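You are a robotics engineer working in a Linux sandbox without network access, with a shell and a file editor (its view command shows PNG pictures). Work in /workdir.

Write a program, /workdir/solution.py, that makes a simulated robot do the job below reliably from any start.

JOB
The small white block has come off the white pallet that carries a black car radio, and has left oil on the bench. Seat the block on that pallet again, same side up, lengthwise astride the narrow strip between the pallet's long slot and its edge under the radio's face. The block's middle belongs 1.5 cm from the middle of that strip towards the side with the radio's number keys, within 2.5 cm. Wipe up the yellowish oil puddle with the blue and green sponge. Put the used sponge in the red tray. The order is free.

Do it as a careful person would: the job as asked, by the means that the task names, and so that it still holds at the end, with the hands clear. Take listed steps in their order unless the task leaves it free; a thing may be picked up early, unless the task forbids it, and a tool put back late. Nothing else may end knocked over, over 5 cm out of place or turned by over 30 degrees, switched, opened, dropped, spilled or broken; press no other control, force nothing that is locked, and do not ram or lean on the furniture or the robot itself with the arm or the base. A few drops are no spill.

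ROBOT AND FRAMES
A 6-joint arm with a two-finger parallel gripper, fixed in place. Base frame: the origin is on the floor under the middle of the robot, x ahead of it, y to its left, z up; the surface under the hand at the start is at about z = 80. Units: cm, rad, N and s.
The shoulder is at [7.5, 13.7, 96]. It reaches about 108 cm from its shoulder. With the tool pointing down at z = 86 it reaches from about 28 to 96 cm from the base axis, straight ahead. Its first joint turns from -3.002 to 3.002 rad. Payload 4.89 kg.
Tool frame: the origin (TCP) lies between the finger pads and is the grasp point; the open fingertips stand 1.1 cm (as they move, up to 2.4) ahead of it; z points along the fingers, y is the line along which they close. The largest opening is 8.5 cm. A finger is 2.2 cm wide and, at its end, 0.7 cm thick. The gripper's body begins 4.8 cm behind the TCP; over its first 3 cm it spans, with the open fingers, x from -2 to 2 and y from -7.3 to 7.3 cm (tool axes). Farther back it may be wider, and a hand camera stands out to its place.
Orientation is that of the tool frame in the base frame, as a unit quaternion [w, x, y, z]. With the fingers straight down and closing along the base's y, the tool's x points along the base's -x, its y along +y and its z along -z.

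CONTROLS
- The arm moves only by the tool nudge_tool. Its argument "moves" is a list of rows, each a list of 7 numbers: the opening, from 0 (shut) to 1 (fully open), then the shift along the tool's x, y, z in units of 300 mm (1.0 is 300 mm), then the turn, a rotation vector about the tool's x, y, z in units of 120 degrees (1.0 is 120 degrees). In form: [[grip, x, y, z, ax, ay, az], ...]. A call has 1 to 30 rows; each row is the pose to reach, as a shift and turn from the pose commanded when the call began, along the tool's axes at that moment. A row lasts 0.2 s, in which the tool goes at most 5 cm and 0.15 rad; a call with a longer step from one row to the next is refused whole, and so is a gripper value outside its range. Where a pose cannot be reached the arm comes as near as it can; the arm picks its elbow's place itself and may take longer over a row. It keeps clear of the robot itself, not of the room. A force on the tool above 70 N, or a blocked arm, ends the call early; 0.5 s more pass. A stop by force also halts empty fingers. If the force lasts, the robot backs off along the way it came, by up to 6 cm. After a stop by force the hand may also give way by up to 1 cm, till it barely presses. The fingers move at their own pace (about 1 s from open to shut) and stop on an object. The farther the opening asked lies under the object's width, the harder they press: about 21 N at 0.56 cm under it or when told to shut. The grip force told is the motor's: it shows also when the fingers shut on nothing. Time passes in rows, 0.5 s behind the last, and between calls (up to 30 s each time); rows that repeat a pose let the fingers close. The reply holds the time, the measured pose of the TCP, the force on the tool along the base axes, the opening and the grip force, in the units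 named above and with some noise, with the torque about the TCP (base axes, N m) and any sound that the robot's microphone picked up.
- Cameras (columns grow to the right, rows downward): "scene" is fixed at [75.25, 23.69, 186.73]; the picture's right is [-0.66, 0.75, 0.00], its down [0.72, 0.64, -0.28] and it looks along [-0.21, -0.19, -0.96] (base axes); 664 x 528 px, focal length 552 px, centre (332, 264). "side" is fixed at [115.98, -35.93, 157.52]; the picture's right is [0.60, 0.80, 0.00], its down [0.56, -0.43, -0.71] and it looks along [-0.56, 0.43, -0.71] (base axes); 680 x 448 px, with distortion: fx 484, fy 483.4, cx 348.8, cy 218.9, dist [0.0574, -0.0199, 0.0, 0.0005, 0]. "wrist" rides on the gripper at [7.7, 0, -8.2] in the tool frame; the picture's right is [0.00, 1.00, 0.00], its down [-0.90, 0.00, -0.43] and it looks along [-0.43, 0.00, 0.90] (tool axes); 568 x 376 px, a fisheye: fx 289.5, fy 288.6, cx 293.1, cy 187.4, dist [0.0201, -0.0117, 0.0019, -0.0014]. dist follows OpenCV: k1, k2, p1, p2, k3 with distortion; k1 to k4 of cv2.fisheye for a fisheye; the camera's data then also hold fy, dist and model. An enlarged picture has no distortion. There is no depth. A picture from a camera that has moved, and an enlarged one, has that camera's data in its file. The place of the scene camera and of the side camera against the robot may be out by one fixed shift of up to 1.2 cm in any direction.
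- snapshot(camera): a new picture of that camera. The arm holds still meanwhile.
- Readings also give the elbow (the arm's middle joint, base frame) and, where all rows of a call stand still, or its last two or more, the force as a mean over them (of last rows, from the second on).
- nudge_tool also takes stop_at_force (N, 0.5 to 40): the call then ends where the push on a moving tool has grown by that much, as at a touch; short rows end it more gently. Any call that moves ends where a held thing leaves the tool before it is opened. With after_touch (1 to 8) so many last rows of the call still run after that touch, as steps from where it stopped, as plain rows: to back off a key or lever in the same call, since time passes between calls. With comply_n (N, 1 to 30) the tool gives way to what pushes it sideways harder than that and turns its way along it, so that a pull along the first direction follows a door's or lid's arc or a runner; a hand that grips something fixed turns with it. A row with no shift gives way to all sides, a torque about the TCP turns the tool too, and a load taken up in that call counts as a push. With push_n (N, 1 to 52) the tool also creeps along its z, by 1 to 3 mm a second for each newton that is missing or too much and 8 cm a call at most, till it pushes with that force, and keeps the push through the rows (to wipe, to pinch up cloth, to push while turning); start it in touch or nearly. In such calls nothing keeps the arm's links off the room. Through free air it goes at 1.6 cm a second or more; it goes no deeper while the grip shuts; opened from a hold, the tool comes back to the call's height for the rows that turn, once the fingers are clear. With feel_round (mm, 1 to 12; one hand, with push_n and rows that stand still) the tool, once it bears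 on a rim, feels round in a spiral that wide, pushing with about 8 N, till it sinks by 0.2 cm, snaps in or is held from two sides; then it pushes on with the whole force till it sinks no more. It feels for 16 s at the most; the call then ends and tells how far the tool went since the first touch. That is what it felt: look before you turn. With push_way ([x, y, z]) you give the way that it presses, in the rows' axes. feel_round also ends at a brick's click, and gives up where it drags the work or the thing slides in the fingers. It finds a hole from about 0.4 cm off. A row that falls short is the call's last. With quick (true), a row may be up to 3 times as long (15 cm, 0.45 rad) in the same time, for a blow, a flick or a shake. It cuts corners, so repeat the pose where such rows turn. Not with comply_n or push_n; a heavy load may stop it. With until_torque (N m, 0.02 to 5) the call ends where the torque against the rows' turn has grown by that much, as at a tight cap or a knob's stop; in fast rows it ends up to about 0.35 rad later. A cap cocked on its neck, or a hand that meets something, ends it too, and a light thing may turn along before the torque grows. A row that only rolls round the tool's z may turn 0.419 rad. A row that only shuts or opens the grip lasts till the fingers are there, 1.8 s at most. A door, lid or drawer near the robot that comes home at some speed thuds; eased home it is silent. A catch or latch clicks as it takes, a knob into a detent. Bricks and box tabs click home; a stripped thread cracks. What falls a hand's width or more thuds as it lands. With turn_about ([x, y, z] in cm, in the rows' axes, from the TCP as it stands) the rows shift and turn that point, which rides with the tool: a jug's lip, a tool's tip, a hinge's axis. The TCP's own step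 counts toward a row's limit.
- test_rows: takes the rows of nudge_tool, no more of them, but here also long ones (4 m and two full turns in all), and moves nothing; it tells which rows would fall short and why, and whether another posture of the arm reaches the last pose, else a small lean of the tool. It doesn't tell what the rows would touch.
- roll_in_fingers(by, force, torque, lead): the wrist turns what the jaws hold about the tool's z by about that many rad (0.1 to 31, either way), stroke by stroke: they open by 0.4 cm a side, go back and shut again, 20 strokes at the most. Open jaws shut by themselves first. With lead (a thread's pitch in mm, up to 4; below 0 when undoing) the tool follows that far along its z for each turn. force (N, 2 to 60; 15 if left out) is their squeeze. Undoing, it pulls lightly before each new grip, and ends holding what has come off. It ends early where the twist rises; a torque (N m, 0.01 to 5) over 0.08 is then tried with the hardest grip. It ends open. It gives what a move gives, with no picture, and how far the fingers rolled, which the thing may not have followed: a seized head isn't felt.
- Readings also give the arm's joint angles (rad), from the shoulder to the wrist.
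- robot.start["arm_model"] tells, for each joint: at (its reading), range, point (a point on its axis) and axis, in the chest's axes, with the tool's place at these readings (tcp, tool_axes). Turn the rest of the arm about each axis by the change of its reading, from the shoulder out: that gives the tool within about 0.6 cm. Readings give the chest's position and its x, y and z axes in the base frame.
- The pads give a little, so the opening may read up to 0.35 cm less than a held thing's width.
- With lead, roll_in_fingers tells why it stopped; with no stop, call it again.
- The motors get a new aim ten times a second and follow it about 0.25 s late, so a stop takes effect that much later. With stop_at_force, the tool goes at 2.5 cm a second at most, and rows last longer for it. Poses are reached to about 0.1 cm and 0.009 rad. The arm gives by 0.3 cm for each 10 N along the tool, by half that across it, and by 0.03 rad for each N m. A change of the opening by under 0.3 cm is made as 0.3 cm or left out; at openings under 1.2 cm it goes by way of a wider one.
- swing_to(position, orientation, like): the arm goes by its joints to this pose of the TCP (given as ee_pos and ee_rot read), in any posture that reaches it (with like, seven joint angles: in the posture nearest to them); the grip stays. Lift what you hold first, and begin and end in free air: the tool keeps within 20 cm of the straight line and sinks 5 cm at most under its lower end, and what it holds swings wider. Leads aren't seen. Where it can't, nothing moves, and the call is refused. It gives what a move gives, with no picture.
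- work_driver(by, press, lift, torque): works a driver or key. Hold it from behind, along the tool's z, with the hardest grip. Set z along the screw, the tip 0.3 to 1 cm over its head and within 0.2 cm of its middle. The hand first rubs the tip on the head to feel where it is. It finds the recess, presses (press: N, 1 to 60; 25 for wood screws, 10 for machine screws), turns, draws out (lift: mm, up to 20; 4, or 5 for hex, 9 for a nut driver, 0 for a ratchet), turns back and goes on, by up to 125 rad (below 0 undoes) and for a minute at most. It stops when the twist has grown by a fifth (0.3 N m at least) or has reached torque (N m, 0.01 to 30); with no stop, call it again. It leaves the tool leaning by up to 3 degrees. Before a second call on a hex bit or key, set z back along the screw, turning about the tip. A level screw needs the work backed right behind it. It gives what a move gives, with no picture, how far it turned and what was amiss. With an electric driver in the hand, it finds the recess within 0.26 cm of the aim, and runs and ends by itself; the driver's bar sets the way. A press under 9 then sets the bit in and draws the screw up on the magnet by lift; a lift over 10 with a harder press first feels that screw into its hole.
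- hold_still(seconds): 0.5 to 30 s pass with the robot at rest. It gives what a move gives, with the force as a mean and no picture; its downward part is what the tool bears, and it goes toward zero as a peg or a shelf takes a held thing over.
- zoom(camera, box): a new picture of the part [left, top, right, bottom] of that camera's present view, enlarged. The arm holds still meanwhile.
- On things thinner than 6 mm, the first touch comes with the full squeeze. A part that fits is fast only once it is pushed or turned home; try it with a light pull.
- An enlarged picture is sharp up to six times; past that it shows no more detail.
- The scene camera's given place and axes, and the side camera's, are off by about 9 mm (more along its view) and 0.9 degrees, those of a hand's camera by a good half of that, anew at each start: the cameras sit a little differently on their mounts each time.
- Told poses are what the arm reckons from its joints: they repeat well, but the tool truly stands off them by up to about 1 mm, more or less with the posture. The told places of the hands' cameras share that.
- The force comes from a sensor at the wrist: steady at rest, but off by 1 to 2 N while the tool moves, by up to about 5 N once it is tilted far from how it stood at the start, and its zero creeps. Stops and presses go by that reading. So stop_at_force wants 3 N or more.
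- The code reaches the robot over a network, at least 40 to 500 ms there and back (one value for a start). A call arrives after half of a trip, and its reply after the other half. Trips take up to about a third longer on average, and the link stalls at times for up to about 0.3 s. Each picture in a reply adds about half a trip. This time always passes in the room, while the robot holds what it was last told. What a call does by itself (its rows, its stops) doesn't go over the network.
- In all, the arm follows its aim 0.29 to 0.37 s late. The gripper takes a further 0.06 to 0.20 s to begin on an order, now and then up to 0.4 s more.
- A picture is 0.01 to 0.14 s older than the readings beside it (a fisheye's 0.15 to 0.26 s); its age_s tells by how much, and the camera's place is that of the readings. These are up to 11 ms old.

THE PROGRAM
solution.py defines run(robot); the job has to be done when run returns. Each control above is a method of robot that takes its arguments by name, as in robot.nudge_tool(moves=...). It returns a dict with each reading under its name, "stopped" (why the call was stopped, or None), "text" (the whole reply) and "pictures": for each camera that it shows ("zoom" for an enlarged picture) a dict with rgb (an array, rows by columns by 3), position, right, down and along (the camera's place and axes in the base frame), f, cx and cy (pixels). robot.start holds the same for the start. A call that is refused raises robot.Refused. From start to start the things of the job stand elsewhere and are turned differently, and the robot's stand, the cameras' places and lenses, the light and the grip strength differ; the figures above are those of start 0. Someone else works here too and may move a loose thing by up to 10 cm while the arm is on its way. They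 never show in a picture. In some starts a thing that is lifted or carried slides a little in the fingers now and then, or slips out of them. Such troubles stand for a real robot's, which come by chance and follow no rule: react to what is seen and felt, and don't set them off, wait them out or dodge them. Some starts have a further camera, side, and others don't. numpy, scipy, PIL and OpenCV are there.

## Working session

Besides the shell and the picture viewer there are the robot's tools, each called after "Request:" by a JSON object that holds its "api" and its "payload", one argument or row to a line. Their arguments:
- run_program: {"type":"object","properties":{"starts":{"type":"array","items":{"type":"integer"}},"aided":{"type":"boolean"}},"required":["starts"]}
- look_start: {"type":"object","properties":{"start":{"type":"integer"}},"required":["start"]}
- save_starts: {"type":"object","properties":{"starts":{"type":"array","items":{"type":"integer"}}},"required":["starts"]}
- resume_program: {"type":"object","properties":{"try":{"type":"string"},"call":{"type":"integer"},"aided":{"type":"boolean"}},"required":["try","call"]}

Start 0 reads:
time_s: 0.0
ee_pos: [55.4, 7.98, 111.73]
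ee_rot: [0.0, 0.0, 1.0, 0.0]
ft_force: [0.0, 0.0, 0.0]
wrist_torque: [0.0, 0.0, 0.0]
gripper_width: 8.51
grasp_force: 0.1
joint angles: [-0.112, -0.021, 0.0, 1.656, 1.635, 1.571, -0.112]
elbow: [5.21, 0.81, 138.5]
chest position: [0.0, -0.0, 96.01]
chest axes: [[1.0, 0.0004, 0.0], [-0.0004, 1.0, 0.0], [0.0, 0.0, 1.0]]
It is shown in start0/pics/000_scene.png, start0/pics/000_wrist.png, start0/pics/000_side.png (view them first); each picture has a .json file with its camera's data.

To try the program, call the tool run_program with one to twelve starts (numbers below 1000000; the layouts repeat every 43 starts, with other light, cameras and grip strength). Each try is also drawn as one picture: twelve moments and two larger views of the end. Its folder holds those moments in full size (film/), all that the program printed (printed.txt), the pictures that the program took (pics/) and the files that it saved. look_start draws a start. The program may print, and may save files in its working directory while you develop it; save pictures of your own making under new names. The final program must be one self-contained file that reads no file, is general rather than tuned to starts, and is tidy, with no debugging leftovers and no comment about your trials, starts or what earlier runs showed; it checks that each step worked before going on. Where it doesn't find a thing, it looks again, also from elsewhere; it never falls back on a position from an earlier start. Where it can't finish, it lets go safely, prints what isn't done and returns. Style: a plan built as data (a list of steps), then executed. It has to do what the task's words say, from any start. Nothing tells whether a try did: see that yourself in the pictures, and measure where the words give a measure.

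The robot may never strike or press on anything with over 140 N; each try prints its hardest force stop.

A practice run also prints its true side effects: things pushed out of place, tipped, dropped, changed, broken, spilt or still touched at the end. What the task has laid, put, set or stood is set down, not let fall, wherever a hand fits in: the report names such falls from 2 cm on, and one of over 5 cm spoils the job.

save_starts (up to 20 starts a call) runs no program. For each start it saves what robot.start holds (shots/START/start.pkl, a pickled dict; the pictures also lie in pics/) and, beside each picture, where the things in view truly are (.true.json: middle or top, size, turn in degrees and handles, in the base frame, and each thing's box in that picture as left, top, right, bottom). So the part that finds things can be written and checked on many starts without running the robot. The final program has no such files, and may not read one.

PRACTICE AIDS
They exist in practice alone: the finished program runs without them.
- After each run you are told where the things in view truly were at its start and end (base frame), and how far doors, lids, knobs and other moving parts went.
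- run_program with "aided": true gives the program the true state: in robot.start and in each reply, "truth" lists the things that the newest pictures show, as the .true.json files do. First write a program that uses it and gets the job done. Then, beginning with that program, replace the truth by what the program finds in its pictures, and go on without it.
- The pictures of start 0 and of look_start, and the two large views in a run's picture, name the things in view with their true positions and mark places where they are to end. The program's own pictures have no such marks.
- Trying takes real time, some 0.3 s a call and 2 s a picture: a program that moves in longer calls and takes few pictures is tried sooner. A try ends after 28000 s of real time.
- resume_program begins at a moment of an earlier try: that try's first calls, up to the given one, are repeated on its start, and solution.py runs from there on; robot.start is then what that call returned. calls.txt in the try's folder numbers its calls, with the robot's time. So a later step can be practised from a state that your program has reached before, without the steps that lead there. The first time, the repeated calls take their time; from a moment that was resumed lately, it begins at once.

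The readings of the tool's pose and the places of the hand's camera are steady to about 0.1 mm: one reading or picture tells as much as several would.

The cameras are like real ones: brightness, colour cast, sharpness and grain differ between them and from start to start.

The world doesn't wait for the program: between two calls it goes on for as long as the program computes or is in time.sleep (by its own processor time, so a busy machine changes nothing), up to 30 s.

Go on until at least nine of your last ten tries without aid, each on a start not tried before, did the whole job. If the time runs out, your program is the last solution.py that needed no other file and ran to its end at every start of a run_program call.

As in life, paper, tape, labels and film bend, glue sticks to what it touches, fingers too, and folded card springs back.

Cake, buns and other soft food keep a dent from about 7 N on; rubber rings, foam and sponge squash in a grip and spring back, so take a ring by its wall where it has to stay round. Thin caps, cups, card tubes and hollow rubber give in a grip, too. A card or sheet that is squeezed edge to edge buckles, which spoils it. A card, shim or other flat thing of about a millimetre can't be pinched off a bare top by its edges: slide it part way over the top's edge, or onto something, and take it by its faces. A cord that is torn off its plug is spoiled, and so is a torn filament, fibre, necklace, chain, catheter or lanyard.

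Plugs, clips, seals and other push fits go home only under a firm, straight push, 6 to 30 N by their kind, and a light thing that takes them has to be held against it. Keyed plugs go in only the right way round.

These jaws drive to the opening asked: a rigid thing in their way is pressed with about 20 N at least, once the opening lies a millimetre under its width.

```bash
cd /workdir; ls -laR . | head -50; cat start0/pics/*.json; nproc; free -g; python3 -c "import cv2, numpy, scipy; print(cv2.__version__, numpy.__version__, scipy.__version__)"; pip list 2>/dev/null
```

```text
.:
total 16
drwxr-xr-x  4 agent agent 4096 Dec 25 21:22 .
drwxr-xr-x 22 root  root  4096 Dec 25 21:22 ..
drwxr-xr-x  2 agent agent 4096 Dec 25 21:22 pics
drwxr-xr-x  3 agent agent 4096 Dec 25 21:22 start0

./pics:
total 8
drwxr-xr-x 2 agent agent 4096 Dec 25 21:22 .
drwxr-xr-x 4 agent agent 4096 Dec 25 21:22 ..

./start0:
total 12
drwxr-xr-x 3 agent agent 4096 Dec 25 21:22 .
drwxr-xr-x 4 agent agent 4096 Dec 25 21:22 ..
drwxr-xr-x 2 agent agent 4096 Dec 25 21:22 pics

./start0/pics:
total 1308
drwxr-xr-x 2 agent agent   4096 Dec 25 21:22 .
drwxr-xr-x 3 agent agent   4096 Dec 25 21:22 ..
-rw-r--r-- 1 agent agent    195 Jan  1  1970 000_scene.json
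-rw-r--r-- 1 agent agent 483621 Jan  1  1970 000_scene.png
-rw-r--r-- 1 agent agent    272 Jan  1  1970 000_side.json
-rw-r--r-- 1 agent agent 482921 Jan  1  1970 000_side.png
-rw-r--r-- 1 agent agent    270 Jan  1  1970 000_wrist.json
-rw-r--r-- 1 agent agent 344766 Jan  1  1970 000_wrist.png
{"position": [75.25, 23.69, 186.73], "right": [-0.6636, 0.748, 0.0], "down": [0.7176, 0.6366, -0.2824], "along": [-0.2112, -0.1874, -0.9593], "f": 551.6, "cx": 332.0, "cy": 264.0, "age_s": 0.075}{"position": [115.98, -35.93, 157.52], "right": [0.6039, 0.7971, 0.0], "down": [0.5631, -0.4266, -0.7078], "along": [-0.5642, 0.4274, -0.7064], "f": 484.0, "cx": 348.8, "cy": 218.9, "fy": 483.4, "dist": [0.0574, -0.0199, 0.0, 0.0005, 0], "model": "radial", "age_s": 0.094}{"position": [47.68, 7.86, 119.87], "right": [-0.0015, 1.0, -0.0004], "down": [0.9025, 0.0016, 0.4307], "along": [0.4307, 0.0002, -0.9025], "f": 289.5, "cx": 293.1, "cy": 187.4, "fy": 288.6, "dist": [0.0201, -0.0117, 0.0019, -0.0014], "model": "fisheye", "age_s": 0.245}2
               total        used        free      shared  buff/cache   available
Mem:               3           0           3           0           0           3
Swap:              0           0           0
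4.12.0 2.3.5 1.16.1
```

View /workdir/start0/pics/000_scene.png

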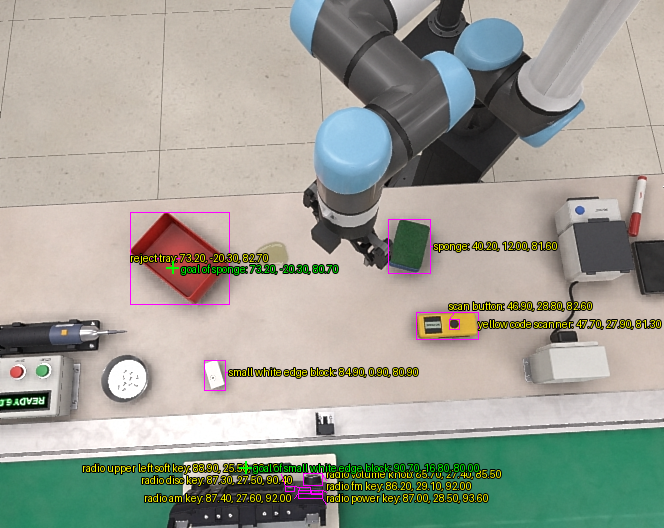

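View /workdir/start0/pics/000_wrist.png

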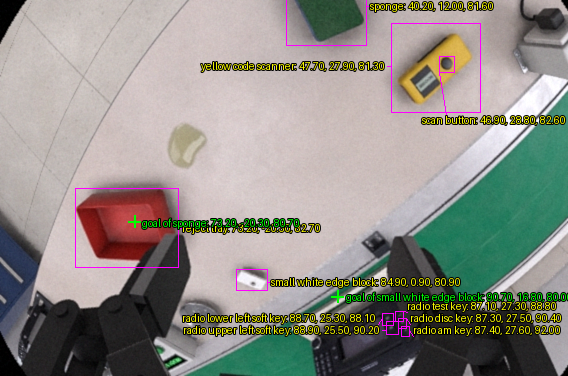

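View /workdir/start0/pics/000_side.png

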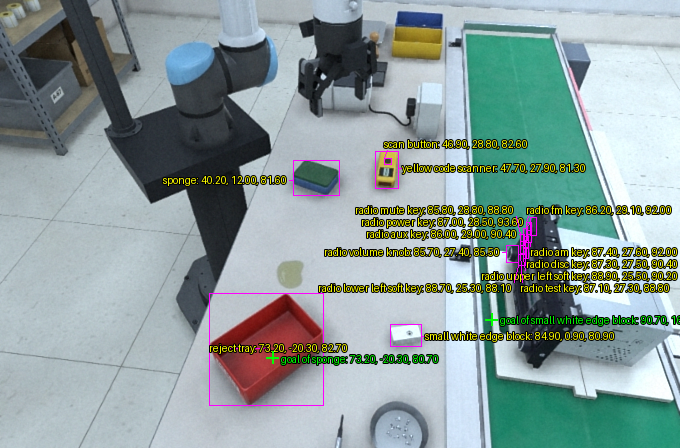

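Request:
{"api": "save_starts", "payload": {
  "starts": [0,1,2,3,4,5,6,7,8,9,10,11,12,13,14,15,16,17,18,19]
}}

```text
shots/0: start.pkl, pics/000_scene.true.json, pics/000_wrist.true.json, pics/000_side.true.json
shots/1: start.pkl, pics/000_scene.true.json, pics/000_wrist.true.json, pics/000_side.true.json
shots/2: start.pkl, pics/000_scene.true.json, pics/000_wrist.true.json, pics/000_side.true.json
shots/3: start.pkl, pics/000_scene.true.json, pics/000_wrist.true.json, pics/000_side.true.json
shots/4: start.pkl, pics/000_scene.true.json, pics/000_wrist.true.json, pics/000_side.true.json
shots/5: start.pkl, pics/000_scene.true.json, pics/000_wrist.true.json, pics/000_side.true.json
shots/6: start.pkl, pics/000_scene.true.json, pics/000_wrist.true.json, pics/000_side.true.json
shots/7: start.pkl, pics/000_scene.true.json, pics/000_wrist.true.json, pics/000_side.true.json
shots/8: start.pkl, pics/000_scene.true.json, pics/000_wrist.true.json, pics/000_side.true.json
shots/9: start.pkl, pics/000_scene.true.json, pics/000_wrist.true.json, pics/000_side.true.json
shots/10: start.pkl, pics/000_scene.true.json, pics/000_wrist.true.json, pics/000_side.true.json
shots/11: start.pkl, pics/000_scene.true.json, pics/000_wrist.true.json, pics/000_side.true.json
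shots/12: start.pkl, pics/000_scene.true.json, pics/000_wrist.true.json, pics/000_side.true.json
shots/13: start.pkl, pics/000_scene.true.json, pics/000_wrist.true.json, pics/000_side.true.json
shots/14: start.pkl, pics/000_scene.true.json, pics/000_wrist.true.json, pics/000_side.true.json
shots/15: start.pkl, pics/000_scene.true.json, pics/000_wrist.true.json, pics/000_side.true.json
shots/16: start.pkl, pics/000_scene.true.json, pics/000_wrist.true.json, pics/000_side.true.json
shots/17: start.pkl, pics/000_scene.true.json, pics/000_wrist.true.json, pics/000_side.true.json
shots/18: start.pkl, pics/000_scene.true.json, pics/000_wrist.true.json, pics/000_side.true.json
shots/19: start.pkl, pics/000_scene.true.json, pics/000_wrist.true.json, pics/000_side.true.json
```

```bash
cd /workdir; ls shots/0 shots/0/pics; cat shots/0/pics/000_scene.true.json; echo; cat shots/0/pics/000_side.true.json; echo; python3 -c "
import pickle
d=pickle.load(open('shots/0/start.pkl','rb'))
for k,v in d.items():
    if k=='pictures':
        for c,p in v.items(): print(c,{a:(b if a!='rgb' else b.shape) for a,b in p.items()})
    else: print(k,v)
"
```

```text
shots/0:
pics
start.pkl

shots/0/pics:
000_scene.json
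000_scene.png
000_scene.true.json
000_side.json
000_side.png
000_side.true.json
000_wrist.json
000_wrist.png
000_wrist.true.json
{"time_s": 0.0, "things": [{"name": "small white edge block", "centre": [84.9, 0.9, 80.9], "size": [5.0, 2.6, 1.8], "yaw": 63.0, "tilt": 0, "foot_top_z": [80.0, 81.8], "box": [204, 360, 225, 390]}, {"name": "pallet front edge", "top": [90.7, 16.8, 80.0], "size": [6.0, 2.8], "yaw": -45.0}, {"name": "sponge", "centre": [40.2, 12.0, 81.6], "corners": [[42.8, 16.7, 80.3], [34.8, 12.7, 82.9], [37.5, 7.3, 80.3], [45.5, 11.4, 80.3]], "top_z": 83.2, "box": [388, 219, 430, 273]}, {"name": "reject tray", "centre": [73.2, -20.3, 82.7], "size": [11.0, 16.0, 5.5], "yaw": 4.0, "tilt": 0, "foot_top_z": [80.0, 85.5], "box": [130, 212, 229, 304]}, {"name": "scan button", "centre": [46.9, 28.8, 82.6], "handles": [[46.9, 28.8, 83.0]], "moves": "slides", "axis": [0.0, 0.0, -1.0], "now": -0.0, "shut_open": [0.0, 0.2], "box": [449, 319, 459, 329]}, {"name": "yellow code scanner", "centre": [47.7, 27.9, 81.3], "size": [11.5, 4.6, 2.7], "yaw": -45.0, "tilt": 0, "foot_top_z": [80.0, 82.7], "box": [416, 312, 478, 339]}, {"name": "radio power key", "centre": [87.0, 28.5, 93.6], "handles": [[86.8, 28.4, 93.6]], "moves": "slides", "axis": [0.77, 0.63, -0.14], "now": -0.0, "shut_open": [0.0, 0.1], "box": [298, 493, 322, 498]}, {"name": "radio fm key", "centre": [86.2, 29.1, 92.0], "handles": [[86.0, 29.0, 92.0]], "moves": "slides", "axis": [0.77, 0.62, -0.14], "now": -0.0, "shut_open": [0.0, 0.1], "box": [311, 490, 322, 494]}, {"name": "radio am key", "centre": [87.4, 27.6, 92.0], "handles": [[87.3, 27.4, 92.0]], "moves": "slides", "axis": [0.76, 0.64, -0.14], "now": -0.0, "shut_open": [0.0, 0.1], "box": [298, 490, 310, 493]}, {"name": "radio aux key", "centre": [86.0, 29.0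, 90.4], "handles": [[85.8, 28.8, 90.4]], "moves": "slides", "axis": [0.77, 0.62, -0.14], "now": -0.0, "shut_open": [0.0, 0.1]}, {"name": "radio disc key", "centre": [87.3, 27.5, 90.4], "handles": [[87.1, 27.3, 90.4]], "moves": "slides", "axis": [0.76, 0.64, -0.14], "now": -0.0, "shut_open": [0.0, 0.1], "box": [299, 487, 310, 490]}, {"name": "radio mute key", "centre": [85.8, 28.8, 88.8], "handles": [[85.7, 28.7, 88.8]], "moves": "slides", "axis": [0.77, 0.62, -0.14], "now": -0.0, "shut_open": [0.0, 0.1]}, {"name": "radio upper left soft key", "centre": [88.9, 25.5, 90.2], "handles": [[88.7, 25.4, 90.2]], "moves": "slides", "axis": [0.74, 0.66, -0.14], "now": -0.0, "shut_open": [0.0, 0.1], "box": [285, 486, 294, 491]}, {"name": "radio test key", "centre": [87.1, 27.3, 88.8], "handles": [[87.0, 27.1, 88.8]], "moves": "slides", "axis": [0.76, 0.64, -0.14], "now": -0.0, "shut_open": [0.0, 0.1]}, {"name": "radio lower left soft key", "centre": [88.7, 25.3, 88.1], "handles": [[88.5, 25.2, 88.1]], "moves": "slides", "axis": [0.74, 0.66, -0.14], "now": -0.0, "shut_open": [0.0, 0.1]}, {"name": "radio volume knob", "centre": [85.7, 27.4, 85.5], "handles": [[85.5, 27.3, 85.5]], "moves": "turns", "axis": [0.7, 0.7, -0.14], "pivot": [86.1, 27.9, 85.4], "now": 0.0, "shut_open": [0.0, 270.0], "box": [303, 473, 322, 485]}]}
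{"time_s": 0.0, "things": [{"name": "small white edge block", "centre": [84.9, 0.9, 80.9], "size": [5.0, 2.6, 1.8], "yaw": 63.0, "tilt": 0, "foot_top_z": [80.0, 81.8], "box": [390, 324, 421, 346]}, {"name": "pallet front edge", "top": [90.7, 16.8, 80.0], "size": [6.0, 2.8], "yaw": -45.0}, {"name": "sponge", "centre": [40.2, 12.0, 81.6], "corners": [[42.8, 16.7, 80.3], [34.8, 12.7, 82.9], [37.5, 7.3, 80.3], [45.5, 11.4, 80.3]], "top_z": 83.2, "box": [293, 160, 339, 195]}, {"name": "reject tray", "centre": [73.2, -20.3, 82.7], "size": [11.0, 16.0, 5.5], "yaw": 4.0, "tilt": 0, "foot_top_z": [80.0, 85.5], "box": [209, 293, 323, 405]}, {"name": "scan button", "centre": [46.9, 28.8, 82.6], "handles": [[46.9, 28.8, 83.0]], "moves": "slides", "axis": [0.0, 0.0, -1.0], "now": -0.0, "shut_open": [0.0, 0.2], "box": [384, 158, 391, 164]}, {"name": "yellow code scanner", "centre": [47.7, 27.9, 81.3], "size": [11.5, 4.6, 2.7], "yaw": -45.0, "tilt": 0, "foot_top_z": [80.0, 82.7], "box": [375, 151, 398, 188]}, {"name": "radio power key", "centre": [87.0, 28.5, 93.6], "handles": [[86.8, 28.4, 93.6]], "moves": "slides", "axis": [0.77, 0.63, -0.14], "now": -0.0, "shut_open": [0.0, 0.1], "box": [530, 217, 536, 235]}, {"name": "radio fm key", "centre": [86.2, 29.1, 92.0], "handles": [[86.0, 29.0, 92.0]], "moves": "slides", "axis": [0.77, 0.62, -0.14], "now": -0.0, "shut_open": [0.0, 0.1], "box": [526, 222, 531, 234]}, {"name": "radio am key", "centre": [87.4, 27.6, 92.0], "handles": [[87.3, 27.4, 92.0]], "moves": "slides", "axis": [0.76, 0.64, -0.14], "now": -0.0, "shut_open": [0.0, 0.1], "box": [526, 230, 531, 242]}, {"name": "radio aux key", "centre": [86.0, 29.0, 90.4], "handles": [[85.8, 28.8, 90.4]], "moves": "slides", "axis": [0.77, 0.62, -0.14], "now": -0.0, "shut_open": [0.0, 0.1], "box":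 [523, 228, 527, 240]}, {"name": "radio disc key", "centre": [87.3, 27.5, 90.4], "handles": [[87.1, 27.3, 90.4]], "moves": "slides", "axis": [0.76, 0.64, -0.14], "now": -0.0, "shut_open": [0.0, 0.1], "box": [523, 236, 528, 248]}, {"name": "radio mute key", "centre": [85.8, 28.8, 88.8], "handles": [[85.7, 28.7, 88.8]], "moves": "slides", "axis": [0.77, 0.62, -0.14], "now": -0.0, "shut_open": [0.0, 0.1], "box": [520, 234, 524, 245]}, {"name": "radio upper left soft key", "centre": [88.9, 25.5, 90.2], "handles": [[88.7, 25.4, 90.2]], "moves": "slides", "axis": [0.74, 0.66, -0.14], "now": -0.0, "shut_open": [0.0, 0.1], "box": [523, 247, 528, 258]}, {"name": "radio test key", "centre": [87.1, 27.3, 88.8], "handles": [[87.0, 27.1, 88.8]], "moves": "slides", "axis": [0.76, 0.64, -0.14], "now": -0.0, "shut_open": [0.0, 0.1], "box": [520, 241, 525, 253]}, {"name": "radio lower left soft key", "centre": [88.7, 25.3, 88.1], "handles": [[88.5, 25.2, 88.1]], "moves": "slides", "axis": [0.74, 0.66, -0.14], "now": -0.0, "shut_open": [0.0, 0.1], "box": [518, 254, 525, 265]}, {"name": "radio volume knob", "centre": [85.7, 27.4, 85.5], "handles": [[85.5, 27.3, 85.5]], "moves": "turns", "axis": [0.7, 0.7, -0.14], "pivot": [86.1, 27.9, 85.4], "now": 0.0, "shut_open": [0.0, 270.0], "box": [506, 245, 518, 262]}]}
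stopped None
text time_s: 0.0
ee_pos: [55.4, 7.98, 111.73]
ee_rot: [0.0, 0.0, 1.0, 0.0]
ft_force: [0.0, 0.0, 0.0]
wrist_torque: [0.0, 0.0, 0.0]
gripper_width: 8.51
grasp_force: 0.1
joint angles: [-0.112, -0.021, 0.0, 1.656, 1.635, 1.571, -0.112]
elbow: [5.21, 0.81, 138.5]
chest position: [0.0, -0.0, 96.01]
chest axes: [[1.0, 0.0004, 0.0], [-0.0004, 1.0, 0.0], [0.0, 0.0, 1.0]]
time_s 0.0
ee_pos [55.4, 7.98, 111.73]
ee_rot [0.0, 0.0, 1.0, 0.0]
ft_force [0.0, 0.0, 0.0]
wrist_torque [0.0, 0.0, 0.0]
gripper_width 8.51
grasp_force 0.1
joint angles [-0.112, -0.021, 0.0, 1.656, 1.635, 1.571, -0.112]
elbow [5.21, 0.81, 138.5]
chest position [0.0, -0.0, 96.01]
chest axes [[1.0, 0.0004, 0.0], [-0.0004, 1.0, 0.0], [0.0, 0.0, 1.0]]
scene {'position': array([ 75.25,  23.69, 186.73]), 'right': array([-0.6636,  0.748 ,  0.    ]), 'down': array([ 0.7176,  0.6366, -0.2824]), 'along': array([-0.2112, -0.1874, -0.9593]), 'f': 551.6, 'cx': 332.0, 'cy': 264.0, 'age_s': 0.075, 'rgb': (528, 664, 3)}
wrist {'position': array([ 47.68,   7.86, 119.87]), 'right': array([-1.5e-03,  1.0e+00, -4.0e-04]), 'down': array([0.9025, 0.0016, 0.4307]), 'along': array([ 4.307e-01,  2.000e-04, -9.025e-01]), 'f': 289.5, 'cx': 293.1, 'cy': 187.4, 'fy': 288.6, 'dist': array([ 0.0201, -0.0117,  0.0019, -0.0014]), 'model': 'fisheye', 'age_s': 0.245, 'rgb': (376, 568, 3)}
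side {'position': array([115.98, -35.93, 157.52]), 'right': array([0.6039, 0.7971, 0.    ]), 'down': array([ 0.5631, -0.4266, -0.7078]), 'along': array([-0.5642,  0.4274, -0.7064]), 'f': 484.0, 'cx': 348.8, 'cy': 218.9, 'fy': 483.4, 'dist': array([ 0.0574, -0.0199,  0.    ,  0.0005,  0.    ]), 'model': 'radial', 'age_s': 0.094, 'rgb': (448, 680, 3)}
arm_model {'at': [-0.11118, -0.02094, 0.0, 1.65684, 1.63555, 1.57132, -0.11118], 'range': [[-2.96706, 2.96706], [-1.65806, 1.95477], [0.0, 0.0], [0.03491, 2.86234], [-1.15192, 4.76475], [-2.96706, 2.96706], [-3.05433, 3.05433]], 'point': [[6.0, 0.0, 0.0], [7.53, 13.71, 0.0], [7.53, 13.71, 0.0], [5.19, 0.79, 42.49], [44.07, -3.55, 39.94], [45.48, 9.07, 39.94], [55.41, 7.96, 29.94]], 'axis': [[0.0, 0.0, 1.0], [0.111, 0.9938, 0.0], [0.0, 0.0, 0.0], [0.111, 0.9938, 0.0], [-0.111, -0.9938, 0.0], [-0.9938, 0.111, 0.0003], [-0.0004, -0.0005, -1.0]], 'slides': [False, False, False, False, False, False, False], 'tcp': [55.41, 7.95, 15.73], 'tool_axes': [[-1.0, 0.0001, 0.0004], [0.0001, 1.0, -0.0005], [-0.0004, -0.0005, -1.0]]}
```

```bash
cd /workdir; mkdir -p tmp; cat > tools_m.py <<'E'
import cv2,numpy as np,sys
def montage(files,out,cols=3,w=660,h=500):
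    ims=[]
    for f in files:
        im=cv2.imread(f) if isinstance(f,str) else f
        if im is None: im=np.zeros((h,w,3),np.uint8)
        s=min(w/im.shape[1],h/im.shape[0]); im=cv2.resize(im,None,fx=s,fy=s,interpolation=cv2.INTER_AREA if s<1 else cv2.INTER_CUBIC)
        c=np.zeros((h,w,3),np.uint8); c[:im.shape[0],:im.shape[1]]=im[:h,:w]
        if isinstance(f,str): cv2.putText(c,f[-32:],(5,15),0,0.5,(0,0,255),1)
        ims.append(c)
    while len(ims)%cols: ims.append(np.zeros((h,w,3),np.uint8))
    cv2.imwrite(out,np.vstack([np.hstack(ims[i:i+cols]) for i in range(0,len(ims),cols)]))
E
python3 -c "
from tools_m import *
montage([f'shots/{i}/pics/000_scene.png' for i in range(9)],'tmp/a.png')
montage([f'shots/{i}/pics/000_wrist.png' for i in range(9)],'tmp/b.png',w=568,h=376)
montage([f'shots/{i}/pics/000_side.png' for i in range(9)],'tmp/c.png',w=680,h=448)
"
```

```text
(no output)
```

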